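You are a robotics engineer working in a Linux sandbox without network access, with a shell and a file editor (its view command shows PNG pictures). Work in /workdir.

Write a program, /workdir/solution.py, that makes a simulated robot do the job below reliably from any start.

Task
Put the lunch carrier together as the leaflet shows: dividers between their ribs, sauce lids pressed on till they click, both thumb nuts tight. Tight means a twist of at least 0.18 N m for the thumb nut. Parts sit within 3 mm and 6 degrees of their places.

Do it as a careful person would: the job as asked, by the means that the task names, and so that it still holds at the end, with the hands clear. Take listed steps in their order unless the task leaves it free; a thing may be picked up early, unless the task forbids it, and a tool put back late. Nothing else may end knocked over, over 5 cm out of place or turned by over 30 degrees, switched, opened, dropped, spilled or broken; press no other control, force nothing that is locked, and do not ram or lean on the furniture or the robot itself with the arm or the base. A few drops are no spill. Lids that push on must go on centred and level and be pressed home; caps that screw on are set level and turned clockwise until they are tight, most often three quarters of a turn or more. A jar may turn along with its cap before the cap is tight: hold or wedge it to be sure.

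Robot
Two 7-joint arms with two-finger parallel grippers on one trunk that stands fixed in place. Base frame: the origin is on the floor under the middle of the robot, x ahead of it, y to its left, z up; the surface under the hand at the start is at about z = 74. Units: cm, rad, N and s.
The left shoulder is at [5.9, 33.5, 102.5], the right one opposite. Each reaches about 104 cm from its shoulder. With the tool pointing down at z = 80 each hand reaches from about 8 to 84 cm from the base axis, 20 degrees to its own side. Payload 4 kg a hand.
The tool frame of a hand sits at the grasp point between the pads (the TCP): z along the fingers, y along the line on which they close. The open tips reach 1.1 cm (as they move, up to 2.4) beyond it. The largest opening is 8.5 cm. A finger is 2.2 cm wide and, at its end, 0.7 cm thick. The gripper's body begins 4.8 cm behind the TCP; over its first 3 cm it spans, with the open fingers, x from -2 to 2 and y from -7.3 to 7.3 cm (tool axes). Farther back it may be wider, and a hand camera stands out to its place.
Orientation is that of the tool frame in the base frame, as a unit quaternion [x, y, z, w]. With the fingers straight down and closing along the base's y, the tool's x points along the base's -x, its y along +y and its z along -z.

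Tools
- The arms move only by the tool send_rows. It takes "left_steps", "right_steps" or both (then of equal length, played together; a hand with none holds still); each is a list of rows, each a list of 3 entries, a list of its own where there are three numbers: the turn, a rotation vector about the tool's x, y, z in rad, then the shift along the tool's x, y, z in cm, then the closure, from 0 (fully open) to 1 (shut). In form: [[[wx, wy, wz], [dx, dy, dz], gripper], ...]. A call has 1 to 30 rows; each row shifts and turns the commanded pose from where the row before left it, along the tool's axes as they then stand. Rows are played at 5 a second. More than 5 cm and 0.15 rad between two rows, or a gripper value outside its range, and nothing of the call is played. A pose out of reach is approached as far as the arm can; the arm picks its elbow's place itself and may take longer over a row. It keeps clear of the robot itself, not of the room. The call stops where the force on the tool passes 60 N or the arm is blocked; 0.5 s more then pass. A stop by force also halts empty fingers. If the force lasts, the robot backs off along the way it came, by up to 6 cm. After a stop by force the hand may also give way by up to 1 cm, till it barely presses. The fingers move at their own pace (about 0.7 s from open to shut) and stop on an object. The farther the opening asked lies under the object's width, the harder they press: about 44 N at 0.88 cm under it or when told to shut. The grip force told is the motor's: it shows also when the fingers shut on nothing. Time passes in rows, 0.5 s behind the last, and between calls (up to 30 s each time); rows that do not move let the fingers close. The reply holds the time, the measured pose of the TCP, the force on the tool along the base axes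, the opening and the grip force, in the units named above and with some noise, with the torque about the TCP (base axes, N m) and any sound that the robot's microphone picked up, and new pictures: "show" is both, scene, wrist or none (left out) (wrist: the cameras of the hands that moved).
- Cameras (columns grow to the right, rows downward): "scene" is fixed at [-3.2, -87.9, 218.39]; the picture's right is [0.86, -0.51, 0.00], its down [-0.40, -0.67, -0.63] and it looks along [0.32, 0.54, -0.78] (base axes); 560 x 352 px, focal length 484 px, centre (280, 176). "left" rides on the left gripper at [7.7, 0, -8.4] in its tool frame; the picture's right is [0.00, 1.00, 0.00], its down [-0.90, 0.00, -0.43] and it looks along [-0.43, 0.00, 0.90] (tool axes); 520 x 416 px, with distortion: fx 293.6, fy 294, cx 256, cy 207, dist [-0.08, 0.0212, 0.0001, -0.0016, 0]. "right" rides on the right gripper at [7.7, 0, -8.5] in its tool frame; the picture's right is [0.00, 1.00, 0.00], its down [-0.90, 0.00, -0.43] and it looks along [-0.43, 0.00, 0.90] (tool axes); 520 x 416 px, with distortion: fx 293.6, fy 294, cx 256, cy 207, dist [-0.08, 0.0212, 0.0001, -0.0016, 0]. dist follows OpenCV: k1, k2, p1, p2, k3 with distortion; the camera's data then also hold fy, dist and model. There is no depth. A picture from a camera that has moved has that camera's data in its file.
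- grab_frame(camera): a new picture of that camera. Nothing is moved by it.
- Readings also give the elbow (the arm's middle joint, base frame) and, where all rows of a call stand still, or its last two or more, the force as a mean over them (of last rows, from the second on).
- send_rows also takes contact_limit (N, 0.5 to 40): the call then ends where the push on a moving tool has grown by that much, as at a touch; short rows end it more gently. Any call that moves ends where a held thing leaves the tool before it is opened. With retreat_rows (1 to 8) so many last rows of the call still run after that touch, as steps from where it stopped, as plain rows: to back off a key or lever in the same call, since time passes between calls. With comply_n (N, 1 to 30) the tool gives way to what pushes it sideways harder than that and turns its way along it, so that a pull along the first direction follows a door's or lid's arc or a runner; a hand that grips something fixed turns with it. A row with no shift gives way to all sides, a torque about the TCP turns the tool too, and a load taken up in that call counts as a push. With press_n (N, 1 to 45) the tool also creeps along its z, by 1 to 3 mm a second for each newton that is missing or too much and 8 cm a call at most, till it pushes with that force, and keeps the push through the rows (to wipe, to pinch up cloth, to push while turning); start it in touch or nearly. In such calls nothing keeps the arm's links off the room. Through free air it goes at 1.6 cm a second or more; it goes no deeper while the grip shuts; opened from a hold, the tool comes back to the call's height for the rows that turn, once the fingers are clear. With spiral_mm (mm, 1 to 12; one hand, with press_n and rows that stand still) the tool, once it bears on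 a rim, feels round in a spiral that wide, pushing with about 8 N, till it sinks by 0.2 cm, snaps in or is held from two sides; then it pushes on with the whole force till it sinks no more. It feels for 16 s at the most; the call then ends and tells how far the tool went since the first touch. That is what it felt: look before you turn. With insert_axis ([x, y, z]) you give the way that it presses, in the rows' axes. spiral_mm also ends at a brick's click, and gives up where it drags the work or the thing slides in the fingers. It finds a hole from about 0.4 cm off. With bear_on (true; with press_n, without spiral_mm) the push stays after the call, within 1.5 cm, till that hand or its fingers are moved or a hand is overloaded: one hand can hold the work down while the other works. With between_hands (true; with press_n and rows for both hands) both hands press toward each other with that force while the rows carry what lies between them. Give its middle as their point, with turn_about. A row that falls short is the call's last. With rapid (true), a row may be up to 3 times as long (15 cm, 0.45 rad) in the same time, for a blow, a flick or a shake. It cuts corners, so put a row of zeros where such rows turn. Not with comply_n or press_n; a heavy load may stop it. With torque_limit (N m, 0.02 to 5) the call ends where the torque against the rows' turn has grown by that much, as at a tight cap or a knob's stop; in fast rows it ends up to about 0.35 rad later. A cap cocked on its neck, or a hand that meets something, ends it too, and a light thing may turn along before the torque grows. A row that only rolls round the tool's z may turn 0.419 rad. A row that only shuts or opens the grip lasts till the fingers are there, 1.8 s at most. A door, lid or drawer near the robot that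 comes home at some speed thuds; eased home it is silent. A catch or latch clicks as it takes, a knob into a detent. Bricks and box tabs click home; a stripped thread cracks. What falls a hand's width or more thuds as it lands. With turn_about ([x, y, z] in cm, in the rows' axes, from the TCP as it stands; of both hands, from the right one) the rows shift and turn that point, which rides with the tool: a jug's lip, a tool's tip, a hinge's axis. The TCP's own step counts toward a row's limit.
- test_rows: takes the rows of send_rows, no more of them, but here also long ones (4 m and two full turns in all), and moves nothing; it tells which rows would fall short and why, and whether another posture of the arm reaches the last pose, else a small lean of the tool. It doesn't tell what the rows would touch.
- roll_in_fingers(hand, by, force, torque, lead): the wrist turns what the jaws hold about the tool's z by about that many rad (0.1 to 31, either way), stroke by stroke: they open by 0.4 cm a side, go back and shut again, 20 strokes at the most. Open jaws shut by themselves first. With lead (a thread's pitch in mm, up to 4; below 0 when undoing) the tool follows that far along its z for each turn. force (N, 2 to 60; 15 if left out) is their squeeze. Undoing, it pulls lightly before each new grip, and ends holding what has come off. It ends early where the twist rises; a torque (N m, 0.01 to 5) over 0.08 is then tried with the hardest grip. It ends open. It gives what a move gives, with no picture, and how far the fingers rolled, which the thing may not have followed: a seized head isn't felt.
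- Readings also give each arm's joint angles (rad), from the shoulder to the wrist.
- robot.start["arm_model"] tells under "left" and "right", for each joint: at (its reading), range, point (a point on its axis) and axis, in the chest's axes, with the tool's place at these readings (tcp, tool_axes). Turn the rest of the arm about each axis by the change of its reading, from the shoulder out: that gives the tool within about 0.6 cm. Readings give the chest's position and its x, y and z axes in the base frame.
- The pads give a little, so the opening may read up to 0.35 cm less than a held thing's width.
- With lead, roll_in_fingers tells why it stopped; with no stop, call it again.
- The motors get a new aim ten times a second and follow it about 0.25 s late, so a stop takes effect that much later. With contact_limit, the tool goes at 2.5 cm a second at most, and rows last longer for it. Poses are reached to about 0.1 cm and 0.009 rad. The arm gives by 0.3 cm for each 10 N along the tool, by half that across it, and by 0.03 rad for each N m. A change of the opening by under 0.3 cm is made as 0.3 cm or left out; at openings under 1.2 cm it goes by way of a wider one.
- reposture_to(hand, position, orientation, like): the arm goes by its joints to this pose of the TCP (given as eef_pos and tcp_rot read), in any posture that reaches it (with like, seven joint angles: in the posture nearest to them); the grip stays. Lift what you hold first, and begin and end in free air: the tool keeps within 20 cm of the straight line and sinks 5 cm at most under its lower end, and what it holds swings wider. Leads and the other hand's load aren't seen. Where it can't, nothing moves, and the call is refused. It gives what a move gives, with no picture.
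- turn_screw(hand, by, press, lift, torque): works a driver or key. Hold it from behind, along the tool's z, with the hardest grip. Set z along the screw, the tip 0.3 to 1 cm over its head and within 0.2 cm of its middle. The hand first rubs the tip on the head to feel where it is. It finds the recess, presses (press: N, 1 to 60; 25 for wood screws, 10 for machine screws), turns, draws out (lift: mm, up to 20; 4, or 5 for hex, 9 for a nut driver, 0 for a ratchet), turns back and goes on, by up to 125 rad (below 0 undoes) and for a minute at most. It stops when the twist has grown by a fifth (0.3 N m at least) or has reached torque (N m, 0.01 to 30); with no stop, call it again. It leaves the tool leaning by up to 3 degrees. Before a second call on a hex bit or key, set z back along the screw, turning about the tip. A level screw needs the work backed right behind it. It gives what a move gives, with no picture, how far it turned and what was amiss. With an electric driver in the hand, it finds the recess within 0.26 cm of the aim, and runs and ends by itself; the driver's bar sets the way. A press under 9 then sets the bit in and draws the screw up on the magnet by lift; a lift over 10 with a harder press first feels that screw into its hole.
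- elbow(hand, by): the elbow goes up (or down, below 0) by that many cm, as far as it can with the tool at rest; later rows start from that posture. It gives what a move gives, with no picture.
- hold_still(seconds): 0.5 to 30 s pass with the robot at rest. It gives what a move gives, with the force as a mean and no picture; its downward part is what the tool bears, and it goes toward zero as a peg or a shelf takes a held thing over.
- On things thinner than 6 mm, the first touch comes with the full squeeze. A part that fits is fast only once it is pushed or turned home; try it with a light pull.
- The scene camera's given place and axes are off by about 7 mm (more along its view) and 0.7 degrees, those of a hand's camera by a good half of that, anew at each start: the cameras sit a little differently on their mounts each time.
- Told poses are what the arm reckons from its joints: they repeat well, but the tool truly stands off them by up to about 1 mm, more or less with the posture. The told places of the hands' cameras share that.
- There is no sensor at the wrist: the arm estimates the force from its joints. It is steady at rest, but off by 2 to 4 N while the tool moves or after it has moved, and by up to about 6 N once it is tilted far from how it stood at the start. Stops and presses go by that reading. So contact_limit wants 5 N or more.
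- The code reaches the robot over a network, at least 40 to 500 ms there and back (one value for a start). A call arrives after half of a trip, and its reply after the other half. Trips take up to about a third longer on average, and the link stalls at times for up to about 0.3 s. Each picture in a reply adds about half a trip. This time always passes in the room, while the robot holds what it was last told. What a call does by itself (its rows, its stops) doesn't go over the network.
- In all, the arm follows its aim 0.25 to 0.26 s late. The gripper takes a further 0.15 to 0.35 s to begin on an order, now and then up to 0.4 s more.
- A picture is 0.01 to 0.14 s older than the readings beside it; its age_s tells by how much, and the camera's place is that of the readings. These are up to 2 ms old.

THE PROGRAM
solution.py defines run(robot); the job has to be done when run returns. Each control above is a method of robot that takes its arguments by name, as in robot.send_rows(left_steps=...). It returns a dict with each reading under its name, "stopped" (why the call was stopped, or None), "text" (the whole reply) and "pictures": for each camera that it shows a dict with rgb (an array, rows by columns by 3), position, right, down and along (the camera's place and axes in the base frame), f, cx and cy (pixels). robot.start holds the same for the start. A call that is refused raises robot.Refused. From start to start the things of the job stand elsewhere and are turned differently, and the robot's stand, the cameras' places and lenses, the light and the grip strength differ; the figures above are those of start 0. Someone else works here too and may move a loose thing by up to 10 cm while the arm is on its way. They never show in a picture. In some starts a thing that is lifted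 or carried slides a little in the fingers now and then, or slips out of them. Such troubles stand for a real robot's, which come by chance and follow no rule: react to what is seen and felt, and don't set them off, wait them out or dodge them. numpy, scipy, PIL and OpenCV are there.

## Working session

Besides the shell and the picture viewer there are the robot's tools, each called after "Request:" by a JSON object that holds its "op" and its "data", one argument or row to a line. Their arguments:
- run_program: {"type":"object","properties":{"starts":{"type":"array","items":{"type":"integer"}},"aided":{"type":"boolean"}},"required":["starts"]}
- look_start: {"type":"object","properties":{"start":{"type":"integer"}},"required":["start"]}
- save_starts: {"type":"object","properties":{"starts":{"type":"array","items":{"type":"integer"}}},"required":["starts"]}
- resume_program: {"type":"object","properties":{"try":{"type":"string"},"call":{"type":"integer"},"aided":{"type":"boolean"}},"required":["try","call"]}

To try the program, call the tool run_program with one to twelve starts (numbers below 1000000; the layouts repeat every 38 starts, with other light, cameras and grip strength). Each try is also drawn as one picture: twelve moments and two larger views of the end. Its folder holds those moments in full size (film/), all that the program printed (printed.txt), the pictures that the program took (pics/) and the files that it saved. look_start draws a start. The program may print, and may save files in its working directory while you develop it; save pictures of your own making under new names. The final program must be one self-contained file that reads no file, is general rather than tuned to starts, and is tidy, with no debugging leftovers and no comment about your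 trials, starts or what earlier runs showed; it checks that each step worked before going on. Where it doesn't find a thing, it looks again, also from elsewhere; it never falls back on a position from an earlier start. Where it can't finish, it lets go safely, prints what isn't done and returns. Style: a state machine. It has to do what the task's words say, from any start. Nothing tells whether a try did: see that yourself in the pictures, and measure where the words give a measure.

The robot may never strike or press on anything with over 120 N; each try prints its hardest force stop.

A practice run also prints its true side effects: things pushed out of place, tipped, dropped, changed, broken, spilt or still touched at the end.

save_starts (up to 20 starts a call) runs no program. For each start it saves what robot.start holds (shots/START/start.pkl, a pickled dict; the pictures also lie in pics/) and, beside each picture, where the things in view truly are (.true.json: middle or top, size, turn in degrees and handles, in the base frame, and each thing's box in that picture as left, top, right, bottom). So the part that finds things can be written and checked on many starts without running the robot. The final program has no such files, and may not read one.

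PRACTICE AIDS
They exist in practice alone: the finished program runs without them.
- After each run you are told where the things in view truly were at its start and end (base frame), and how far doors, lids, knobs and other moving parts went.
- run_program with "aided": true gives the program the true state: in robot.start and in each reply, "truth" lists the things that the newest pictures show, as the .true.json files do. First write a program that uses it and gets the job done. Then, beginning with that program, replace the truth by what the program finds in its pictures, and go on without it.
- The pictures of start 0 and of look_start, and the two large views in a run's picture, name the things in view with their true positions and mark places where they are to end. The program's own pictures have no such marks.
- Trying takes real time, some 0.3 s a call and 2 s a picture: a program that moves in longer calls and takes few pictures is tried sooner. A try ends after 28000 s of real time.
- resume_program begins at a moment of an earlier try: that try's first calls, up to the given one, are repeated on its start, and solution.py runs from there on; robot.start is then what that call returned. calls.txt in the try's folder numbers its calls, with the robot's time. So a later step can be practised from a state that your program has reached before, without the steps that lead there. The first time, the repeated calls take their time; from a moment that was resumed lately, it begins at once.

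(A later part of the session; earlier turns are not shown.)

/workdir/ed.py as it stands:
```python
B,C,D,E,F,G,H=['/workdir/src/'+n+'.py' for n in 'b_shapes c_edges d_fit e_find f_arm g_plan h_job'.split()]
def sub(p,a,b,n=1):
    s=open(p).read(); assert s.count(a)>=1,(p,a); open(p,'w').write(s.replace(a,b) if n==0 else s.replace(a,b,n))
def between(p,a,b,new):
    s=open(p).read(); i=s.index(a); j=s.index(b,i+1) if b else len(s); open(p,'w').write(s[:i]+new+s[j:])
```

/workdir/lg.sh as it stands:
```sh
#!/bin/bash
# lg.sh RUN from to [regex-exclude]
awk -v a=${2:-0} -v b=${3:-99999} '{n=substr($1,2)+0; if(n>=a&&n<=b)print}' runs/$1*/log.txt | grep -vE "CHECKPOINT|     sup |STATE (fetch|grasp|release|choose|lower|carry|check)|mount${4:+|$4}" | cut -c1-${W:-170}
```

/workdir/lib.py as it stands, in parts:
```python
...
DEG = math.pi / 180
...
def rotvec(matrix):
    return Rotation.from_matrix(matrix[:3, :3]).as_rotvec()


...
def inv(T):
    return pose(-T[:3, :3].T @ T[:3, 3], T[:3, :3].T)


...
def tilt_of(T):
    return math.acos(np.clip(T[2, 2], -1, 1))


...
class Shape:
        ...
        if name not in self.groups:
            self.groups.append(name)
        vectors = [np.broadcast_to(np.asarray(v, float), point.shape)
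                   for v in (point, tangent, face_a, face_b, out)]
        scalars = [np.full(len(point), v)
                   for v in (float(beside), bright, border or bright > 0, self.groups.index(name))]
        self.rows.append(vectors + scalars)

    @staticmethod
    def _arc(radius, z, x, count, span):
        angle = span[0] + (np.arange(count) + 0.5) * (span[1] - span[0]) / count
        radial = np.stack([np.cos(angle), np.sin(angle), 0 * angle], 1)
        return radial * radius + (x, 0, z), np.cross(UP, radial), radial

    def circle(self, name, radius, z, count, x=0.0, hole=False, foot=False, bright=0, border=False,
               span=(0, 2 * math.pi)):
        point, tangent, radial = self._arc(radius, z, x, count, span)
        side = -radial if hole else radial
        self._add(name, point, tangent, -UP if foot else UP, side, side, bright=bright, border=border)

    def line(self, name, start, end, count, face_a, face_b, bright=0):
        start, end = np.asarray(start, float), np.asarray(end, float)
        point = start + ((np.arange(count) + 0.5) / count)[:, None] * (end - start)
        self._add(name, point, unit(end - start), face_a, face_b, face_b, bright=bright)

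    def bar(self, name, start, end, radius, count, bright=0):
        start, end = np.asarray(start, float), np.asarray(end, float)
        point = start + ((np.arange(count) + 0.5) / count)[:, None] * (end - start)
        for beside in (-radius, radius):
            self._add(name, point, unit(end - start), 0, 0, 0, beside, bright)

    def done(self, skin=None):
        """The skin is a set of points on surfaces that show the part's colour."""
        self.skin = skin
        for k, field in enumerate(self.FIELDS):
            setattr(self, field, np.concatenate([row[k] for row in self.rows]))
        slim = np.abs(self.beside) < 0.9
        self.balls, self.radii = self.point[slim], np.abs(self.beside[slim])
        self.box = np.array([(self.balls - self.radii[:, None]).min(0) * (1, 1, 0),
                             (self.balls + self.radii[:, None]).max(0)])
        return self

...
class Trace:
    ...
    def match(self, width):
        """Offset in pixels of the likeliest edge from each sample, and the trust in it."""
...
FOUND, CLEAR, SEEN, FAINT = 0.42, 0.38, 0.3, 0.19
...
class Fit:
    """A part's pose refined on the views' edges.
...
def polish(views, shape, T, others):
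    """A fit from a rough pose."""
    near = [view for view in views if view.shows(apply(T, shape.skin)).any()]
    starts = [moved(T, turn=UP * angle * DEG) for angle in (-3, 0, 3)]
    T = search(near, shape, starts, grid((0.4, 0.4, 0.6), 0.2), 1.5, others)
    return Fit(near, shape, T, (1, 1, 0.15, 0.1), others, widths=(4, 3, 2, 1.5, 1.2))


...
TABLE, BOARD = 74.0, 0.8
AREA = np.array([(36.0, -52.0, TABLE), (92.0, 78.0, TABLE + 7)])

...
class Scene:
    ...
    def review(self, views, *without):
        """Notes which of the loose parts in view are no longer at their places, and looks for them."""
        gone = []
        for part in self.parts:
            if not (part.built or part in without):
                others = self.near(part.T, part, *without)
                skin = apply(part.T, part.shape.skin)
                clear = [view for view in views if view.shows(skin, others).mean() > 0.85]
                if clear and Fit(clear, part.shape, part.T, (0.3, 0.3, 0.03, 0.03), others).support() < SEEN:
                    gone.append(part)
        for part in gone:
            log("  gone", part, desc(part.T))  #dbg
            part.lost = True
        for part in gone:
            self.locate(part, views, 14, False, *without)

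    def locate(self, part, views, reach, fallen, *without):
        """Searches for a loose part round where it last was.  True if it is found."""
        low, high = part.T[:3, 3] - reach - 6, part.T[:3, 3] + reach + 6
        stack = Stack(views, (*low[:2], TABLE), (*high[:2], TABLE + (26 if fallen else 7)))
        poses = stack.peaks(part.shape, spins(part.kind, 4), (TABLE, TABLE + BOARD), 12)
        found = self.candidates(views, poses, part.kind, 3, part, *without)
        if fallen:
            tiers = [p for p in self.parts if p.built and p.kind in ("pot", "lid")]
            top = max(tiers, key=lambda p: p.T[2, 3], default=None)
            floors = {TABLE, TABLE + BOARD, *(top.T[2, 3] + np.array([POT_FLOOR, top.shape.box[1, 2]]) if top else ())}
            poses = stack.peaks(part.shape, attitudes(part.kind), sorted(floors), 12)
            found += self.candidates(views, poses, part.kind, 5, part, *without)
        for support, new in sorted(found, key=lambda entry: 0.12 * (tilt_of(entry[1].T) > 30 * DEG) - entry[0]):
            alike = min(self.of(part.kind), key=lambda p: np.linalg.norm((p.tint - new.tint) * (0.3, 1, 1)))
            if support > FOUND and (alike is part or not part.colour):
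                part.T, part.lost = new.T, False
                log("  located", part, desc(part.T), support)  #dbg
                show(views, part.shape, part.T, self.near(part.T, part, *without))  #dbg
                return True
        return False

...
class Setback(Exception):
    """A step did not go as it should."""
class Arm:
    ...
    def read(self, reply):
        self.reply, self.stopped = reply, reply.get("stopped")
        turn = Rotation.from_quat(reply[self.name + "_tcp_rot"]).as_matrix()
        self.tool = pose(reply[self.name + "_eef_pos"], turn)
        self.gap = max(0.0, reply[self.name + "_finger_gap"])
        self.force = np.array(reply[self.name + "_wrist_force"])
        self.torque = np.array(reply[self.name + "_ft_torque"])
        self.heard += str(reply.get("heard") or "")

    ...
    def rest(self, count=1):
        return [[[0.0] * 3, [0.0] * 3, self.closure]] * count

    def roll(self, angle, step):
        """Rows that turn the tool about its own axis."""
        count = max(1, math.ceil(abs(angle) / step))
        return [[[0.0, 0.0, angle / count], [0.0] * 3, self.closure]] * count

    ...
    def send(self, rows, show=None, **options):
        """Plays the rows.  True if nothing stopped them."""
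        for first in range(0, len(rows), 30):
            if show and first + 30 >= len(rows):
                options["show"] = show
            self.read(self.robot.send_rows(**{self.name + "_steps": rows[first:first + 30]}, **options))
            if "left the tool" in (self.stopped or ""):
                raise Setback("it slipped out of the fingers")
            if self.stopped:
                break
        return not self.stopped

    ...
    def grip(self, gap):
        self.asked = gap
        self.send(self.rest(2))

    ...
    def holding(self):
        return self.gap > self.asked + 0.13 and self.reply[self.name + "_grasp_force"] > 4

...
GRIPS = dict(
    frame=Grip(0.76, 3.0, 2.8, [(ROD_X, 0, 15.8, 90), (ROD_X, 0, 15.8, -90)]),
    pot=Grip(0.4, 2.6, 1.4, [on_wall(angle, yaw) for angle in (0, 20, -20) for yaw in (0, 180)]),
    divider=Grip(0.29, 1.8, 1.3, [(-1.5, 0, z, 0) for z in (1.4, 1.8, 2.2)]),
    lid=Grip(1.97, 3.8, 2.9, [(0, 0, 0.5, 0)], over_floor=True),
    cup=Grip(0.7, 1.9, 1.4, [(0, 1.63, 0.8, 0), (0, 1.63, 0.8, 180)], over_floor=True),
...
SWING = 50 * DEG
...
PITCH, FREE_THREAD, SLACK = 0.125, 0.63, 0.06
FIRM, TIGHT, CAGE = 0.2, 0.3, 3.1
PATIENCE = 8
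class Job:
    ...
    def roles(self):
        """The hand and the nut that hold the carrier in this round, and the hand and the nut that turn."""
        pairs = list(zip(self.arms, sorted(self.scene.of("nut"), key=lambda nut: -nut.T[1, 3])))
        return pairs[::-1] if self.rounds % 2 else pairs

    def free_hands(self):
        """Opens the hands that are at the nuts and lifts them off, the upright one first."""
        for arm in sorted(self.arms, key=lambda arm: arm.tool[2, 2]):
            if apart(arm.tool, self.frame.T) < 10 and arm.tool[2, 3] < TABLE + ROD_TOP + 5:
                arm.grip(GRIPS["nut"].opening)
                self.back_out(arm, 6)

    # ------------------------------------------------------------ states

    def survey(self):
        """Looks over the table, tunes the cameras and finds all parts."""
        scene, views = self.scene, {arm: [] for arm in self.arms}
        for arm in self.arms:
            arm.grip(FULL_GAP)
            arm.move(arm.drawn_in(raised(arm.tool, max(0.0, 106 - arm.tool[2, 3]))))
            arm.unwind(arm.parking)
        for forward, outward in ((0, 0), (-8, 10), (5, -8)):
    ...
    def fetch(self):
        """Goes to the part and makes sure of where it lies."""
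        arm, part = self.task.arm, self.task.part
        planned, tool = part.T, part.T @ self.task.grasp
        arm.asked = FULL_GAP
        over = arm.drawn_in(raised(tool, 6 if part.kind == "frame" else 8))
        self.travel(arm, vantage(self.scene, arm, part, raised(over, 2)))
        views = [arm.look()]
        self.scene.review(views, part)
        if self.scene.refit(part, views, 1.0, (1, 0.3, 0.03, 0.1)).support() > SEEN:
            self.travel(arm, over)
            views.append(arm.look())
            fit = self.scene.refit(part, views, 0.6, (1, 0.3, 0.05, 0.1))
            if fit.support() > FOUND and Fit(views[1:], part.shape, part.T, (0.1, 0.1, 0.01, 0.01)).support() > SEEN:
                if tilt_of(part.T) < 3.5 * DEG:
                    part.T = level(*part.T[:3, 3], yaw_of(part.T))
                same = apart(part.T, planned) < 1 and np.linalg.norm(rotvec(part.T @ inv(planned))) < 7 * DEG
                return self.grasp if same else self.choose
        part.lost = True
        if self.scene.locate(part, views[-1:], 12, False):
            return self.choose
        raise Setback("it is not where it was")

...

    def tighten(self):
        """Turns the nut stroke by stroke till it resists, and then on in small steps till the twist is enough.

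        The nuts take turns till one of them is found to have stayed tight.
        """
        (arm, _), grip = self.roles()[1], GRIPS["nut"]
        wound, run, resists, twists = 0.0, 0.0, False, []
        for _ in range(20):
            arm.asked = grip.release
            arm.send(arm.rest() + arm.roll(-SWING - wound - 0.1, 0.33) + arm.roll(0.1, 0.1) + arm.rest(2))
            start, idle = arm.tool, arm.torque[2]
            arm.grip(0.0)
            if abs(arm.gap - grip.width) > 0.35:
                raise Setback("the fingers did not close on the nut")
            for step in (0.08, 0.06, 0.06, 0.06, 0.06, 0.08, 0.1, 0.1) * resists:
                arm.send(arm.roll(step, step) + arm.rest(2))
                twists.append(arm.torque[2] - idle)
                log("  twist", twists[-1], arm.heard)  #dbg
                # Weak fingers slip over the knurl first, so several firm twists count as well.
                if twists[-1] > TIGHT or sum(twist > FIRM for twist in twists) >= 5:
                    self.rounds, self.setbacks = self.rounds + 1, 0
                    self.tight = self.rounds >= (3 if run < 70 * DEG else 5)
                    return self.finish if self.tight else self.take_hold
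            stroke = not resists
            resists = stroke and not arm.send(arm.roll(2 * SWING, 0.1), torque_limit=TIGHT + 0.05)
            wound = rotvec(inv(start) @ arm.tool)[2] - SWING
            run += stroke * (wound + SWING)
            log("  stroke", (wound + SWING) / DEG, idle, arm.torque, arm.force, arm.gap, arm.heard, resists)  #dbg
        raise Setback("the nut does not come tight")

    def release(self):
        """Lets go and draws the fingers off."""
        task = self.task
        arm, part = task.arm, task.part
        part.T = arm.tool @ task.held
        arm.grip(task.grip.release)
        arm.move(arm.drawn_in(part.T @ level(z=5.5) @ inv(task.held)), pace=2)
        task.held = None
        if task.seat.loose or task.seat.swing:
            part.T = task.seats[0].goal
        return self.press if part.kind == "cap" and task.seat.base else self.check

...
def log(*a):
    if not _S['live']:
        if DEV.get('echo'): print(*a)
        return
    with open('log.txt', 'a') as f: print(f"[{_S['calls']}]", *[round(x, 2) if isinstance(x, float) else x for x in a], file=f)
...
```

View /workdir/runs/028_start78/film.png

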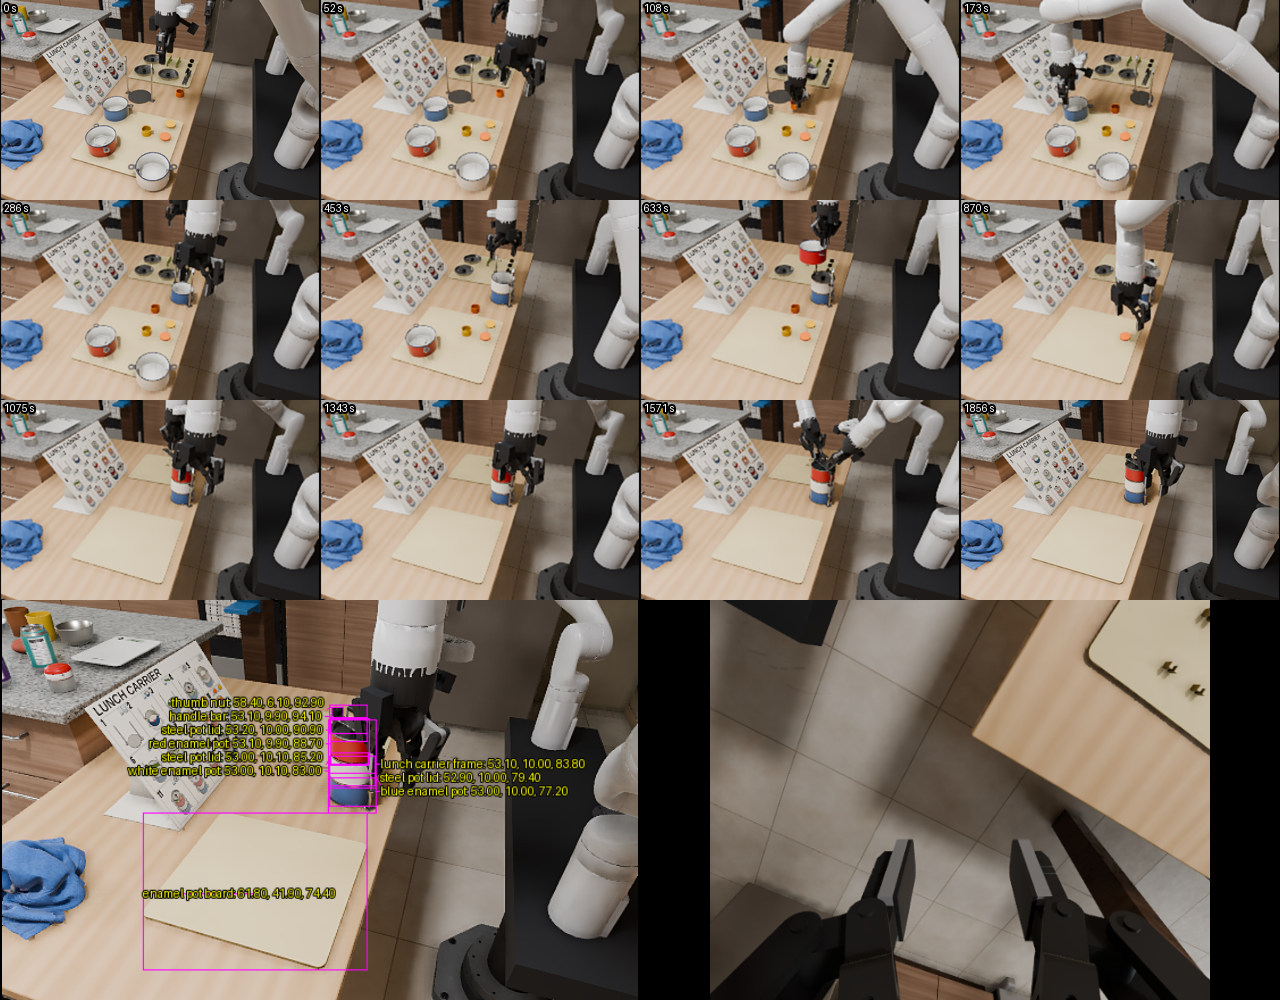

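```bash
cd /workdir; awk '{n=substr($1,2)+0; if(n>=726&&n<=757)print}' runs/028_start78/moves.txt | sed 's/send_rows //; s/the call ends where.*//' | cut -c1-175; W=120 ./lg.sh 028_start78 700 900 "refit|KEY|twist|^(left|right|chest)"; grep twist runs/028_start78/log.txt | awk '{n=substr($1,2)+0; if(n>770) printf "%s%s ", $1, $3}'
```

```text
[726] left 3 {} [45.33, 14.91, 95.15] F [2.8, 2.3, -0.9] T [-0.19, -0.03, -0.09] gap 2.41 22.6  | 
[727] left 3 {} [45.33, 14.94, 95.15] F [2.1, 1.4, -1.5] T [-0.28, -0.19, -0.06] gap 2.41 22.9  | 
[728] left 3 {} [45.37, 14.92, 95.15] F [2.7, 1.7, 2.3] T [-0.13, -0.25, 0.24] gap 2.44 22.6  | 
[729] left 2 {} [45.25, 14.84, 95.11] F [0.1, 1.5, -0.5] T [-0.27, 0.0, -0.04] gap 4.44 0.0  | 
[730] left 10 {} [44.56, 15.19, 96.64] F [0.2, 1.0, -1.8] T [-0.1, -0.37, -0.16] gap 4.44 0.0  | 
[731] left 5 {'contact_limit': 8} [44.56, 15.18, 94.39] F [2.1, 2.5, -1.4] T [-0.36, -0.18, -0.39] gap 4.44 0.0  | 
[732] left 2 {} [44.61, 15.18, 94.44] F [2.8, 3.8, -1.0] T [-0.25, -0.31, -0.29] gap 3.16 1.0  | 
[733] right 2 {} [55.07, 4.76, 94.39] F [-1.9, 0.0, -3.1] T [0.2, 0.0, -0.19] gap 4.47 0.0  | 
[734] right 9 {} [54.58, 5.37, 97.26] F [-0.5, -1.9, -0.4] T [0.43, -0.03, 0.01] gap 4.44 0.1  | 
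[735] right 5 {'contact_limit': 8} [54.57, 5.4, 95.08] F [0.1, -0.7, -0.5] T [0.02, -0.05, 0.27] gap 4.44 0.1  | 
[736] right 7 {} [54.65, 5.39, 95.15] F [1.9, -0.8, -1.2] T [-0.26, -0.01, 0.02] gap 3.39 0.5  | 
[737] right 2 {} [54.78, 5.16, 95.2] F [3.4, -2.4, 2.6] T [-0.34, 0.03, 0.0] gap 2.55 22.7  | 
[738] right 18 {'torque_limit': 0.35} [54.73, 5.21, 95.18] F [-0.1, -0.4, 0.2] T [-0.02, 0.06, -0.01] gap 2.61 22.3 stopped in row 3 (right hand): the torque grew by the amoun
[739] right 5 {} [54.77, 5.18, 95.16] F [1.6, 1.5, -0.9] T [-0.1, 0.31, 0.23] gap 3.39 0.1  | 
[740] right 2 {} [54.77, 5.17, 95.16] F [1.4, 0.7, -1.2] T [-0.04, 0.29, 0.24] gap 2.61 22.8  | 
[741] right 3 {} [54.75, 5.19, 95.16] F [0.2, 0.4, 1.0] T [0.08, 0.22, 0.18] gap 2.61 23.4  | 
[742] right 3 {} [54.74, 5.21, 95.15] F [2.8, 1.2, -1.3] T [0.07, 0.45, 0.29] gap 2.61 22.8  | 
[743] right 3 {} [54.72, 5.23, 95.13] F [-1.5, 0.2, 1.8] T [-0.02, -0.25, 0.33] gap 2.61 23.3  | 
[744] right 3 {} [54.71, 5.24, 95.13] F [-0.8, -0.4, -1.0] T [0.16, -0.07, 0.2] gap 2.55 22.1  | 
[745] right 3 {} [54.78, 5.1, 95.11] F [-0.1, 0.3, -0.6] T [0.31, 0.69, 0.14] gap 2.55 23.3  | 
[746] right 3 {} [54.8, 5.25, 95.15] F [3.1, -0.9, 5.6] T [-0.07, -0.19, -0.01] gap 2.49 23.1  | 
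[747] right 3 {} [54.76, 5.21, 95.12] F [1.0, 0.8, -1.7] T [0.39, 0.42, 0.14] gap 2.41 22.9  | 
[748] right 3 {} [54.77, 5.15, 95.14] F [0.6, -2.9, -0.4] T [-0.56, -0.27, 0.31] gap 2.44 22.2  | 
[749] right 7 {} [54.77, 5.2, 95.19] F [0.8, -0.9, 0.5] T [0.06, 0.05, 0.09] gap 3.39 0.1  | 
[750] right 2 {} [54.85, 5.1, 95.2] F [1.2, -1.0, -2.0] T [0.03, -0.02, 0.18] gap 2.61 22.9  | 
[751] right 18 {'torque_limit': 0.35} [54.77, 5.13, 95.14] F [2.0, -3.1, -0.8] T [0.32, -0.09, 0.17] gap 2.55 22.5  | 
[752] right 10 {} [55.13, 5.05, 95.19] F [4.9, 3.5, -0.6] T [-0.35, -0.01, -0.28] gap 3.77 8.2  | 
[753] right 2 {} [55.05, 4.88, 95.15] F [3.9, -0.5, 0.1] T [-0.2, 0.31, 0.02] gap 2.0 23.1  | 
[754] right 2 {} [54.92, 4.94, 95.0] F [1.1, -2.3, -2.6] T [-0.02, 0.17, 0.17] gap 4.32 0.1  | 
[755] right 6 {} [54.78, 5.19, 101.2] F [-0.8, 0.2, -0.1] T [-0.04, 0.0, 0.06] gap 4.41 0.2  | 
[756] left 2 {} [44.56, 15.18, 94.44] F [0.9, 1.2, -3.0] T [-0.35, -0.36, -0.29] gap 4.44 0.2  | 
[757] left 6 {} [44.55, 15.19, 100.48] F [1.4, 2.1, -5.1] T [-0.48, -0.39, -0.54] gap 4.44 0.0  | 
[704] STATE take_hold None 1507.8
[704]   brace 2.65 55.10,4.86,94.36 yaw 135.0 tilt 35.0
[709]   holds right 2.61 [-1.8 -0.6  3.3]
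[713] STATE tighten None 1533.6
[716]   stroke 99.74 0.06 [ 0.06  0.15 -0.04] [2.7 1.7 0.8] 2.55 snap False
[719]   stroke 48.4 -0.1 [-0.08  0.32 -0.09] [ 0.7 -1.   0.7] 2.41 snap True
[728] STATE take_hold None 1565.2
[728]   brace 2.94 44.58,15.15,94.44 yaw 150.0 tilt 35.0
[732]   holds left 3.16 [ 2.8  3.8 -1. ]
[735] STATE tighten None 1579.7
[738]   stroke 6.08 0.02 [-0.02  0.06 -0.01] [-0.1 -0.4  0.2] 2.61  True
[748]   stroke 34.11 0.23 [-0.56 -0.27  0.31] [ 0.6 -2.9 -0.4] 2.44  False
[751]   stroke 99.92 0.09 [ 0.32 -0.09  0.17] [ 2.  -3.1 -0.8] 2.55  False
[753] SETBACK the fingers did not close on the nut
[753] STATE recover None 1613.5
[757] STATE steady None 1620.1
[762]   rods [0.0, 0.0]
[762]   carrier 52.64,10.09,73.95 yaw 145.7 tilt 0.1
[762] SETBACK the carrier has moved
[762] STATE recover None 1632.5
[762] STATE steady None 1632.5
[766] STATE take_hold None 1639.2
[766]   brace 2.86 46.70,14.33,94.44 yaw 135.0 tilt 35.0
[770]   holds left 3.13 [ 0.6  0.6 -1.8]
[773] STATE tighten None 1655.4
[776]   stroke 100.0 0.31 [-0.13  0.76  0.28] [1.9 1.4 0.3] 2.61  False
[779]   stroke 36.27 0.16 [-0.41  0.53  0.18] [0.8 0.4 4.8] 2.49  True
[789]   stroke 33.95 0.0 [-0.02  0.27  0.21] [ 1.  -3.5  0.4] 2.44  False
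[792]   stroke 32.67 -0.04 [-0.01  0.12 -0.08] [ 0.4  1.2 -0.3] 2.44  True
[802]   stroke 34.06 0.13 [-0.3   0.28  0.31] [-0.2 -1.3  3.3] 2.44  False
[805]   stroke 32.55 -0.03 [-0.52  0.07  0.22] [-0.6  1.2 -0.2] 2.44  True
[815] STATE take_hold None 1727.2
[815]   brace 2.59 58.56,5.73,94.36 yaw 120.0 tilt 35.0
[819]   holds right 3.07 [-0.6  2.1  0.1]
[822] STATE tighten None 1742.1
[825]   stroke 99.83 -0.03 [-0.22  0.    0.1 ] [ 2.3  0.7 -1. ] 2.49 snap False
[828]   stroke 99.89 -0.02 [ 0.13  0.15 -0.11] [ 2.2 -3.3 -0.2] 2.41 snap False
[831]   stroke 99.01 -0.06 [-0.01  0.22  0.01] [2.  0.7 1.1] 2.41 snap True
[836] STATE take_hold None 1780.5
[836]   brace 2.91 46.58,14.17,94.44 yaw 150.0 tilt 35.0
[840]   holds left 3.13 [ 2.   1.7 -1.2]
[843] STATE tighten None 1796.3
[846]   stroke 11.5 -0.03 [-0.12  0.05 -0.03] [0.8 0.6 0.5] 2.61  True
[856]   stroke 33.82 0.19 [0.17 0.09 0.19] [ 2.1 -1.7 -1.7] 2.41  False
[859]   stroke 82.15 0.02 [ 0.04 -0.25  0.  ] [ 0.8 -0.3  0. ] 2.49  True
[869] STATE finish None 1838.5
[875] END real 4938.28 cpu 155.93
[782]0.21 [783]0.1 [784]0.02 [785]-0.04 [786]-0.03 [787]-0.03 [788]-0.08 [789]0.21 [795]-0.02 [796]0.1 [797]0.01 [798]-0.05 [799]-0.17 [800]-0.38 [801]-0.05 [802]0.18 [808]0.22 [809]0.04 [810]0.17 [811]0.08 [812]0.03 [813]0.05 [814]0.09 [815]0.45 [834]0.09 [835]0.24 [836]0.38 [849]0.02 [850]-0.15 [851]-0.09 [852]-0.06 [853]-0.1 [854]-0.04 [855]-0.18 [856]0.0 [862]0.0 [863]-0.05 [864]-0.03 [865]-0.03 [866]-0.08 [867]-0.28 [868]-0.05 [869]0.39 
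```

```bash
cd /workdir; cat > tw.py <<'EOF'
import sys,glob,re
for d in sorted(sum((glob.glob(f'runs/{r}_start*') for r in sys.argv[1:]),[])):
    mv={}
    for l in open(d+'/moves.txt'):
        m=re.match(r'\[(\d+)\].* gap ([\d.-]+) ([\d.-]+)',l); mv[int(m[1])]=float(m[2]),float(m[3])
    out='';F=0;prev=False
    for l in open(d+'/log.txt'):
        m=re.match(r'\[(\d+)\] +(\w+) (\S+)',l)
        if not m: continue
        c=int(m[1])
        if m[2]=='STATE' and m[3]=='tighten': out+=' |'
        if m[2]=='twist':
            if not prev: out+=f' ({round(mv[c-1][0]*100)-200})'
            out+=f' {round(float(m[3])*100)}/{round(mv[c][0]*100)-200}'; F=mv[c][1]
        if m[2]=='stroke' and not prev: out+=f' s{float(m[3]):.0f}'+(f':{round(mv[c-1][0]*100)-200}>{round(mv[c][0]*100)-200}' if abs(mv[c-1][0]-mv[c][0])>.04 else '')
        prev=m[2]=='twist'
    if out: print(d[5:].replace('_start','/'),f'F{F:.0f}',re.sub(r's(99|100)\b(?!:)','S',out))
EOF
python tw.py 028 026
```

```text
026/44 F24  | s100:57>52 S S s55 (48) 10/40 32/45 | s100:57>40 s84:57>45 (52) 40/52 | s9 (48) 11/40 39/40
026/46 F24  | S s17:52>41 (60) 0/60 12/60 12/60 4/60 -2/60 7/60 6/60 5/60 s29:52>44 (56) 35/60 | s100:52>41 s91:52>44 (41) 24/48 25/52 23/56 23/56 22/60 | s6 (60) 29/60 21/56 19/56 11/52 11/48 32/41
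026/53 F25  | S s67:40>44 (60) 11/60 -2/56 -8/52 -7/48 -9/44 34/40 | s21:56>40 (60) 10/60 5/56 7/52 5/48 3/44 27/40 31/40 | s34:60>56 (60) 13/56 9/56 7/52 -6/48 -1/44 -4/40 33/48
026/58 F38  | S s69:51>60 (48) 6/45 8/45 37/39 | S s61:39>45 (57) 7/51 -4/48 -16/45 24/39 54/45 | s12:51>45 (51) -1/48 -22/45 15/39 41/39
026/60 F27  | S S s100:52>60 s99:52>60 s39:52>44 (52) 44/56 | S s100:52>41 s65:56>41 (60) 8/60 5/60 18/60 12/60 16/60 12/60 11/60 0/60 s40:56>41 (48) 20/52 33/56 | s39:52>44 (52) 25/52 35/56
026/64 F32  | s100:49>41 s100:55>41 s100:52>41 s100:52>41 s25:52>44 (60) 8/60 5/55 -1/55 -8/52 -21/44 12/41 39/49 | s4 (41) 33/41 | s26:55>44 (55) -27/52 -29/44 -14/41 10/41 5/41 2/41 40/44
026/67 F39  | S s64 (55) 18/55 27/52 15/48 29/45 50/42 | S s61:55>59 (42) 70/45 | s17:59>42 (55) 7/55 4/52 2/48 25/45 29/42 72/45
026/72 F27  | S s100:55>39 s61:55>39 (60) 14/60 6/60 8/60 6/60 10/60 3/60 -4/60 -4/60 s21:48>44 (60) 12/55 -3/53 2/48 5/44 21/39 34/48 | S s100:53>39 s100:55>39 s51:55>44 (44) 17/39 40/44 | s20:55>44 (60) 14/55 8/53 -4/48 1/44 19/39 38/44
028/106 F39  | S s83 (41) -12/41 -5/41 -8/41 -13/41 -8/41 -5/41 -6/41 -9/41 S S s100:56>45 s52:56>45 (48) -10/45 30/41 | S s100:45>41 s100:52>45 s99:56>41 (52) -16/45 3/41 46/45 | s7:45>41 (48) 22/41 27/41 69/45
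028/107 F40  | S S S S S s51 (52) 36/52 | S S s100:48>44 s82:56>44 (52) 43/52 | s2 (52) 65/52
028/108 F25  | S S S S s100:44>39 s93:52>44 (39) 45/44 | S S S s88:52>39 (44) 28/47 12/52 16/55 15/55 10/60 11/60 -5/55 -15/52 s1 (44) 44/47 | s1:39>44 (39) 55/44
028/109 F39  | S S S S S s39:51>45 (51) 68/51 | S S s100:57>51 s87:60>45 (48) 58/48 | s2:51>57 (51) 45/51
028/112 F41  | S S S S S S s49:56>60 (60) 30/60 55/60 | s24 (60) -5/60 -4/60 2/60 0/60 0/60 5/60 1/60 3/60 s23 (52) 3/52 3/52 -16/52 -4/52 -11/52 -11/52 2/52 -6/52 S s23 (56) -3/56 -2/56 2/56 -4/56 -12/56 -12/56 -7/56 -11/56 s98:40>44 (48) 31/44 | s1:56>60 (60) 33/60
028/113 F31  | s100:48>42 S S S S s100:52>42 s95:52>45 (45) 14/42 39/45 | s100:48>42 s100:55>42 s100:55>42 s100:52>42 s89:55>42 (45) 36/48 | s4 (45) 29/42 43/45
028/76 F28  | s84 (55) 16/55 -2/55 5/55 2/55 2/55 -1/55 4/55 -5/55 S S s100:49>44 s62:49>40 (60) 26/60 23/60 32/60 | s100:44>40 s21:53>44 (60) 2/60 2/60 8/60 7/60 10/55 9/53 -16/44 25/40 S S s63:53>44 (60) 11/55 13/53 11/49 7/44 21/40 48/44 | s90 (55) 14/55 3/60 -31/60 -18/60 -12/55 -27/53 -41/44 0/40 s7:55>60 (55) 16/55 23/60 27/60 26/60 21/55 39/53 | s30:60>49 (60) 29/60 13/53 23/49 21/44 20/44 34/40
028/77 F28  | S S S S S s58 (53) -1/43 23/40 53/43 | S S S S s94:53>40 (43) 33/40 | s15 (53) 11/50 8/43 25/40 46/43
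028/78 F23  | S s58 (55) -2/55 -11/55 -5/55 9/55 5/55 -3/55 -7/55 -17/55 S S (61) -6/61 -16/61 -7/61 -1/61 8/61 4/61 -14/61 -25/61 s100:52>41 s32:55>44 (55) 30/61 22/61 12/61 8/55 11/55 7/52 11/41 31/44 | s100:44>55 s48:52>41 (41) 3/41 29/41 12/41 16/41 7/41 10/41 40/44 | s6:55>61 (61) -5/61 6/61 10/61 -3/55 -9/55 -24/49 -9/41 8/44 s100:61>55 | s100:55>61 s36:55>49 (55) 21/61 10/61 2/61 -4/55 -3/55 -3/49 -8/41 21/44 s33:55>44 (55) -2/61 10/61 1/61 -5/55 -17/55 -38/49 -5/41 18/44 s33:55>44 (55) 22/61 4/61 17/61 8/55 3/52 5/49 9/41 45/44 | S s100:49>41 s99:52>41 (52) 9/44 24/41 38/41 | s12:55>61 (55) 2/61 -15/61 -9/61 -6/55 -10/55 -4/52 -18/44 0/41 s82 (55) 0/61 -5/61 -3/61 -3/61 -8/55 -28/52 -5/44 39/41
028/79 F34  | s100:50>40 S S S S s100:53>40 s58:53>43 (56) -7/53 -5/43 19/40 40/43 | S S s100:50>43 s96:50>43 (43) 13/40 41/43 | s13:56>40 (53) -28/50 -19/40 23/40 28/43 52/43
028/86 F24  | S s100:49>41 S S S s60 (52) 18/44 34/41 | S S s100:52>41 s82:52>41 (52) 31/55 | s12:49>44 (52) 18/44 36/41
028/90 F26  | S s100:56>52 S S S s54:52>45 (48) -11/45 9/39 35/45 | S S s100:52>39 s91:56>48 (45) 55/52 | s8:48>39 (48) 31/45
```

```bash
cd /workdir; cat > tw2.py <<'EOF'
import sys,glob,re
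import numpy as np
closing=[]
for d in sorted(sum((glob.glob(f'runs/{r}_start*') for r in sys.argv[1:]),[])):
    mv={}
    for l in open(d+'/moves.txt'):
        m=re.match(r'\[(\d+)\] \w+ (\w+) (\d+).* T \[[^,]*,[^,]*, ([\d.-]+)\] gap ([\d.-]+) ([\d.-]+)',l); mv[int(m[1])]=m[2],int(m[3]),float(m[4]),float(m[5]),float(m[6])
    out='';last=None
    for l in open(d+'/log.txt'):
        m=re.match(r'\[(\d+)\] +(\w+) (\S+)',l)
        if not m: continue
        c=int(m[1])
        if m[2]=='stroke' and mv[c][1]>10: closing.append(mv[c-1][2]-mv[c-2][2])
        if m[2]=='twist': last=c,float(m[3])
        if m[2]=='STATE' and m[3] in('take_hold','finish') and last and last[0]==c:
            n=mv[c+1]
            out+=f' {last[1]:.2f}>{mv[c][2]-n[2]:.2f}' if n[0]==mv[c][0] and n[1]==2 else ' ?'
    if out: print(d[5:].replace('_start','/'),f'F{mv[last[0]][4]:.0f}',out)
c=np.array(closing); print(len(c),np.percentile(np.abs(c),[50,75,90,97]))
EOF
python tw2.py 028 026 024
```

```text
026/44 F24  0.32>0.46 0.40>0.25 0.39>0.27
026/46 F24  0.35>0.22 0.22>0.23 0.32>0.08
026/53 F25  0.34>0.37 0.31>0.37 0.33>0.41
026/58 F38  0.37>0.23 0.54>0.62 0.41>0.52
026/60 F27  0.44>0.33 0.33>0.52 0.35>0.35
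026/64 F32  0.39>0.48 0.33>0.01 0.40>0.41
026/67 F39  0.50>0.40 0.70>0.58 0.72>0.73
026/72 F27  0.34>0.42 0.40>0.46 0.38>0.46
028/106 F39  0.30>0.40 0.46>0.66 0.69>0.59
028/107 F40  0.36>0.46 0.43>0.46 0.65>0.70
028/108 F25  0.45>0.40 0.44>0.37 0.55>0.32
028/109 F39  0.68>0.59 0.58>0.59 0.45>0.41
028/112 F41  0.55>0.48 0.31>0.15 0.33>0.29
028/113 F31  0.39>0.40 0.36>0.39 0.43>0.49
028/76 F28  0.32>0.04 0.48>0.43 0.39>0.12 0.34>0.22
028/77 F28  0.53>0.48 0.33>0.34 0.46>0.37
028/78 F23  0.31>0.32 0.40>0.28 0.45>0.31 0.38>0.45 0.39>0.31
028/79 F34  0.40>0.44 0.41>0.48 0.52>0.48
028/86 F24  0.34>0.18 0.31>0.30 0.36>0.21
028/90 F26  0.35>0.44 0.55>0.32 0.31>0.19
287 [0.03 0.06 0.09 0.15]
```

```bash
cd /workdir; W=160 ./lg.sh 028_start78 423 440 "KEY|^(left|right|chest)" | head -14; W=160 ./lg.sh 028_start90 0 9999 "KEY|^(left|right|chest)" | grep -E "cap" | grep -vE "held|STATE" | head -36
```

```text
[423]   refit yellow cap 51.95,8.22,88.51 yaw 135.0 tilt 0.9 moved [ 0.08  0.02 -0.06] sup 0.59 150 [0.02 0.03 0.04]
[423]   rel [-0.06 -0.07 -0.06] tilt 0.89 yaw 0.0
[423] ==  orange cap left 5.27 -0.21,-0.21,2.57 yaw 45.0 tilt 0.0 to 48.51,11.68,88.35 yaw 135.0 tilt 0.0
[425]   refit orange cap 57.97,21.83,74.67 yaw -0.3 tilt 9.4 moved [-0.77 -1.03  0.01] sup 0.03 80 [0.12 0.15 0.29]
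[425]     candidates cap []
[425] SETBACK it is not where it was
[425] STATE recover orange cap 844.3
[427] STATE search orange cap 847.5
[433]     candidates cap ['0.69 49.77,37.93,74.72 yaw -3.0 tilt 1.8']
[433]     candidates cap ['0.60 47.46,11.44,88.33 yaw -89.9 tilt 174.6', '0.51 49.68,38.04,74.59 yaw -2.0 tilt 15.7']
[433]   located orange cap 49.77,37.93,74.72 yaw -3.0 tilt 1.8 0.69
[433] ==  orange cap left 4.67 -0.15,-0.26,2.57 yaw 60.0 tilt 0.0 to 48.51,11.68,88.35 yaw 135.0 tilt 0.0
[436]   refit orange cap 49.75,37.98,74.77 yaw -3.0 tilt 1.5 moved [-0.02  0.05  0.04] sup 0.49 80 [0.07 0.04 0.15]
[438]   refit orange cap 49.78,37.96,74.70 yaw -3.1 tilt 0.4 moved [ 0.03 -0.01 -0.07] sup 0.52 160 [0.04 0.03 0.06]
[30]     candidates cap ['0.64 51.51,34.67,74.63 yaw -3.3 tilt 9.1', '0.61 50.49,26.13,74.72 yaw 2.9 tilt 4.2']
[301] ==  yellow cap left 4.38 0.08,0.29,2.57 yaw 75.0 tilt 0.0 to 54.74,5.41,88.51 yaw 134.3 tilt 0.0
[303]   refit yellow cap 50.56,26.17,74.85 yaw 2.8 tilt 4.0 moved [0.07 0.05 0.13] sup 0.46 80 [0.07 0.03 0.15]
[305]   refit yellow cap 50.53,26.16,74.86 yaw 3.0 tilt 2.4 moved [-0.03 -0.01  0.01] sup 0.38 160 [0.04 0.03 0.06]
[305]     candidates cap []
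[313]     candidates cap ['0.55 50.50,26.22,74.71 yaw 0.1 tilt 5.0']
[313]     candidates cap ['0.63 50.62,26.23,76.33 yaw -0.0 tilt 176.8', '0.38 52.84,12.70,87.82 yaw 2.6 tilt 97.3']
[313]   located yellow cap 50.50,26.22,74.71 yaw 0.1 tilt 5.0 0.55
[313] ==  yellow cap left 4.47 0.15,0.26,2.57 yaw 60.0 tilt 0.0 to 54.74,5.41,88.51 yaw 134.3 tilt 0.0
[316]   refit yellow cap 50.51,26.22,74.90 yaw -0.1 tilt 4.7 moved [0.01 0.   0.18] sup 0.49 80 [0.06 0.03 0.15]
[318]   refit yellow cap 50.53,26.20,74.82 yaw -0.2 tilt 2.0 moved [ 0.02 -0.02 -0.08] sup 0.47 160 [0.04 0.03 0.06]
[350]   refit yellow cap 54.73,5.34,88.61 yaw 134.3 tilt 0.9 moved [-0.02 -0.01 -0.06] sup 0.58 152 [0.02 0.03 0.04]
[350] ==  orange cap left 4.93 -0.21,-0.21,2.57 yaw 45.0 tilt 0.0 to 51.35,8.83,88.49 yaw 134.3 tilt 0.0
[352]   refit orange cap 51.61,34.68,74.74 yaw -3.1 tilt 8.7 moved [0.1  0.01 0.12] sup 0.44 80 [0.06 0.06 0.17]
[354]   refit orange cap 51.61,34.70,74.77 yaw -3.3 tilt 6.8 moved [-0.    0.02  0.03] sup 0.42 160 [0.03 0.03 0.06]
[354]     candidates cap []
[362]     candidates cap ['0.57 51.62,34.73,74.71 yaw -3.0 tilt 2.1']
[362]     candidates cap ['0.62 51.72,34.79,76.34 yaw -0.1 tilt 175.5']
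[362]   located orange cap 51.62,34.73,74.71 yaw -3.0 tilt 2.1 0.57
[362] ==  orange cap left 4.93 -0.21,-0.21,2.57 yaw 45.0 tilt 0.0 to 51.35,8.83,88.49 yaw 134.3 tilt 0.0
[365]   refit orange cap 51.68,34.70,74.69 yaw -3.1 tilt 2.2 moved [ 0.07 -0.03 -0.02] sup 0.51 80 [0.06 0.05 0.15]
[367]   refit orange cap 51.67,34.74,74.77 yaw -3.1 tilt 0.4 moved [-0.02  0.04  0.09] sup 0.5 160 [0.04 0.03 0.06]
[394]   refit orange cap 51.31,8.78,88.70 yaw 134.4 tilt 1.0 moved [-0.06  0.06 -0.01] sup 0.47 160 [0.02 0.03 0.04]
```

```bash
cd /workdir; export OMP_NUM_THREADS=1; grep -hE "gone|located" runs/028_start*/log.txt | cut -c1-90 | awk '{printf "%s; ", $0} END{print ""}' | tr -s ' '; python - <<'EOF'
from ed import *
between(H, '    def tighten(self):', '    def release(self):', '''    def tighten(self):
        """Turns the nut stroke by stroke till it resists, and then tries it.

        The nuts take turns till one of them is found to have stayed tight.
        """
        (arm, _), grip = self.roles()[1], GRIPS["nut"]
        wound, strokes, resists = 0.0, 0, self.rounds >= 2
        while strokes < 14:
            arm.asked = grip.release
            arm.send(arm.rest() + arm.roll(-SWING - wound - 0.1, 0.33) + arm.roll(0.1, 0.1) + arm.rest(2))
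            start, idle = arm.tool, arm.torque[2]
            arm.grip(0.0)
            width = arm.gap
            if abs(width - grip.width) > 0.35:
                raise Setback("the fingers did not close on the nut")
            if not resists:
                stopped = not arm.send(arm.roll(2 * SWING, 0.1), torque_limit=min(0.012 * arm.squeeze, 0.35))
                resists, strokes = stopped or arm.gap > width + 0.04, strokes + 1
            elif self.bears_twist(arm, idle):
                self.rounds, self.setbacks = self.rounds + 1, 0
                self.tight = self.rounds >= (5 if strokes else 3)
                return self.finish if self.tight else self.take_hold
            else:
                resists = False
            wound = rotvec(inv(start) @ arm.tool)[2] - SWING
            log("  stroke", (wound + SWING) / DEG, idle, arm.torque, arm.force, arm.gap, arm.heard, resists)  #dbg
        raise Setback("the nut does not come tight")

''')
sub(H, '''    # ------------------------------------------------------------ states
''','''    @staticmethod
    def bears_twist(arm, idle):
        """Turns a held nut on in small steps.  True once it has borne more than the twist that is asked for.

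        The torque reading shifts whenever the arm moves, so a twist counts by what it drops as the fingers open.
        A nut that forces the fingers apart, from its flats to its corners, has borne as much.
        """
        narrowest, surplus = arm.gap, 0.0
        for _ in range(20):
            arm.send(arm.roll(0.06, 0.06) + arm.rest(2))
            narrowest, loaded = min(narrowest, arm.gap), arm.torque[2]
            log("  twist", loaded - idle, arm.heard)  #dbg
            if arm.gap > narrowest + 0.13:
                return True
            if loaded - idle > TIGHT:
                arm.grip(GRIPS["nut"].release)
                idle = arm.torque[2]
                surplus += max(loaded - idle - TIGHT, 0.0)
                log("  drop", loaded - idle)  #dbg
                if surplus > 0.12:
                    return True
                arm.grip(0.0)
        return False

    # ------------------------------------------------------------ states
''')
sub(H, 'FIRM, TIGHT, CAGE = 0.2, 0.3, 3.1', 'TIGHT, CAGE = 0.2, 3.1')
sub(F, '''        self.force = np.array(reply[self.name + "_wrist_force"])
''','''        self.squeeze = reply[self.name + "_grasp_force"]
        self.force = np.array(reply[self.name + "_wrist_force"])
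''')
sub(F, 'self.reply[self.name + "_grasp_force"] > 4', 'self.squeeze > 4')
sub(H, 'if fit.support() > FOUND and Fit(views[1:]', 'if fit.support() > CLEAR and Fit(views[1:]')
sub(E, '''    return Fit(near, shape, T, (1, 1, 0.15, 0.1), others, widths=(4, 3, 2, 1.5, 1.2))
''','''    widths = (4, 3, 2, 1.5, 1.2)
    fit = Fit(near, shape, T, (1, 1, 0.15, 0.1), others, widths=widths)
    if tilt_of(T) < 3 * DEG < tilt_of(fit.T):
        flat = Fit(near, shape, T, (1, 1, 0.005, 0.1), others, widths=widths)
        return flat if flat.support() > fit.support() - 0.03 else fit
    return fit
''')
sub(E, '''        for support, new in sorted(found, key=lambda entry: 0.12 * (tilt_of(entry[1].T) > 30 * DEG) - entry[0]):
''','''        # A part that lies on its side or upside down has to be borne out better than one that stands.
        for support, new in sorted(found, key=lambda entry: np.interp(entry[1].T[2, 2], *SUSPICION) - entry[0]):
''')
sub(E, '''AREA = np.array(''','''SUSPICION = (-0.8, -0.5, 0.8, 0.9), (0.3, 0.12, 0.12, 0.0)
AREA = np.array(''')
sub(E, '''            self.locate(part, views, 14, False, *without)
''','''            self.locate(part, views, 14, False)
''')
EOF
grep -n "locate(" src/*.py | cut -c1-140; cat surv.py | head -30; cat t1.py | head -30
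```

```text
[44] located orange cup 52.86,5.36,73.92 yaw 3.0 tilt 0.5 0.75; [118] located lid 56.81,-19.81,74.75 yaw 3.0 tilt 0.2 0.77; [352] located orange cap 49.65,39.56,74.69 yaw 0.0 tilt 2.0 0.58; [205] located lid 70.18,-18.41,74.81 yaw 0.0 tilt 0.2 0.7; [128] located divider 59.52,-20.89,75.56 yaw 90.8 tilt 11.4 0.68; [234] located divider 57.64,-5.06,74.71 yaw 129.3 tilt 0.3 0.61; [357] gone orange cap 49.54,37.91,74.63 yaw 2.7 tilt 16.4; [357] located orange cap 58.73,22.86,74.66 yaw -0.3 tilt 9.4 0.45; [433] located orange cap 49.77,37.93,74.72 yaw -3.0 tilt 1.8 0.69; [485] located lid 67.50,-7.74,74.73 yaw -3.0 tilt 0.3 0.7; [507] located lid 67.55,-7.76,74.73 yaw -3.0 tilt 0.2 0.73; [54] located frame 66.99,9.05,73.99 yaw 87.9 tilt 0.1 0.72; [157] located lid 63.43,-10.76,74.76 yaw -3.0 tilt 0.4 0.8; [127] located lid 61.39,-12.20,74.68 yaw 3.0 tilt 0.3 0.82; [313] located yellow cap 50.50,26.22,74.71 yaw 0.1 tilt 5.0 0.55; [362] located orange cap 51.62,34.73,74.71 yaw -3.0 tilt 2.1 0.57; 
src/e_find.py:269:            self.locate(part, views, 14, False)
src/e_find.py:271:    def locate(self, part, views, reach, fallen, *without):
src/h_job.py:331:        if self.scene.locate(part, views[-1:], 12, False):
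src/h_job.py:633:            if self.is_seated(part, views) or scene.locate(part, views, 14, True):
from fits import *
import time
def load(d):
    r=Run(d); info=pickle.load(open(r.d+'/lens.pk','rb')); r.lens={h:info[h] for h in HANDS}
    views=[];fing={}
    for h in HANDS:
        cam=None;vs=[]
        for (c,hh),m in sorted(r.meta.items()):
            if hh!=h: continue
            if not vs:
                rgb=cv2.imread(f'{r.d}/pics/000_{h}.png')[:,:,::-1].copy(); cam=Camera(dict(info[h],rgb=rgb))
                v=View(cam,rgb,m['tool'],m['gap']); v.call=c; v.hand=h
            else: v=r.view(c,h,cam)
            vs.append(v)
        fing[h]=finger_view(vs); s=calibrate_on_fingers(fing[h]); fing[h].sup=s; views+=vs
    truth=[(kind_of(t['name']),level(t['centre'][0],t['centre'][1],t['foot_top_z'][0],t['yaw']*DEG),t['name'],t['tilt']) for t in info['truth'] if kind_of(t['name'])]
    return views,fing,truth
ALL=[f'013_start{k}' for k in (2,4,6,8,11,15,18,20,22,26,34,35)]
from surv import *
COUNT=dict(frame=1,pot=3,lid=3,bar=1,divider=2,cup=2,cap=2,nut=2)
for d in sys.argv[1:]:
    t=time.time(); views,fing,truth=load('013_start'+d); t1=time.time()
    st=Stack(views,(38,-48,74),(90,74,81)); t2=time.time()
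    print(d,[round(f.sup,2) for f in fing.values()])
    for kind,n in COUNT.items():
        turns=[np.eye(3)] if kind in ROUND else [rot(UP*a*DEG) for a in range(0,180,4)]
        P=st.peaks(SHAPES[kind],turns,(74,74.8),n+3)
        print('  ',kind,' '.join(f"{s:.2f}{'*' if any(k==kind and apart(T,Q)<1 and (kind in ROUND or abs(wrap(yaw_of(T)-yaw_of(Q),math.pi))<.12) for k,Q,_,_ in truth) else '('+next((k for k,Q,_,_ in truth if apart(T,Q)<2),'')+')'}" for T,s in zip(P,st.scores)))
    print(t1-t,t2-t1,time.time()-t2)
```

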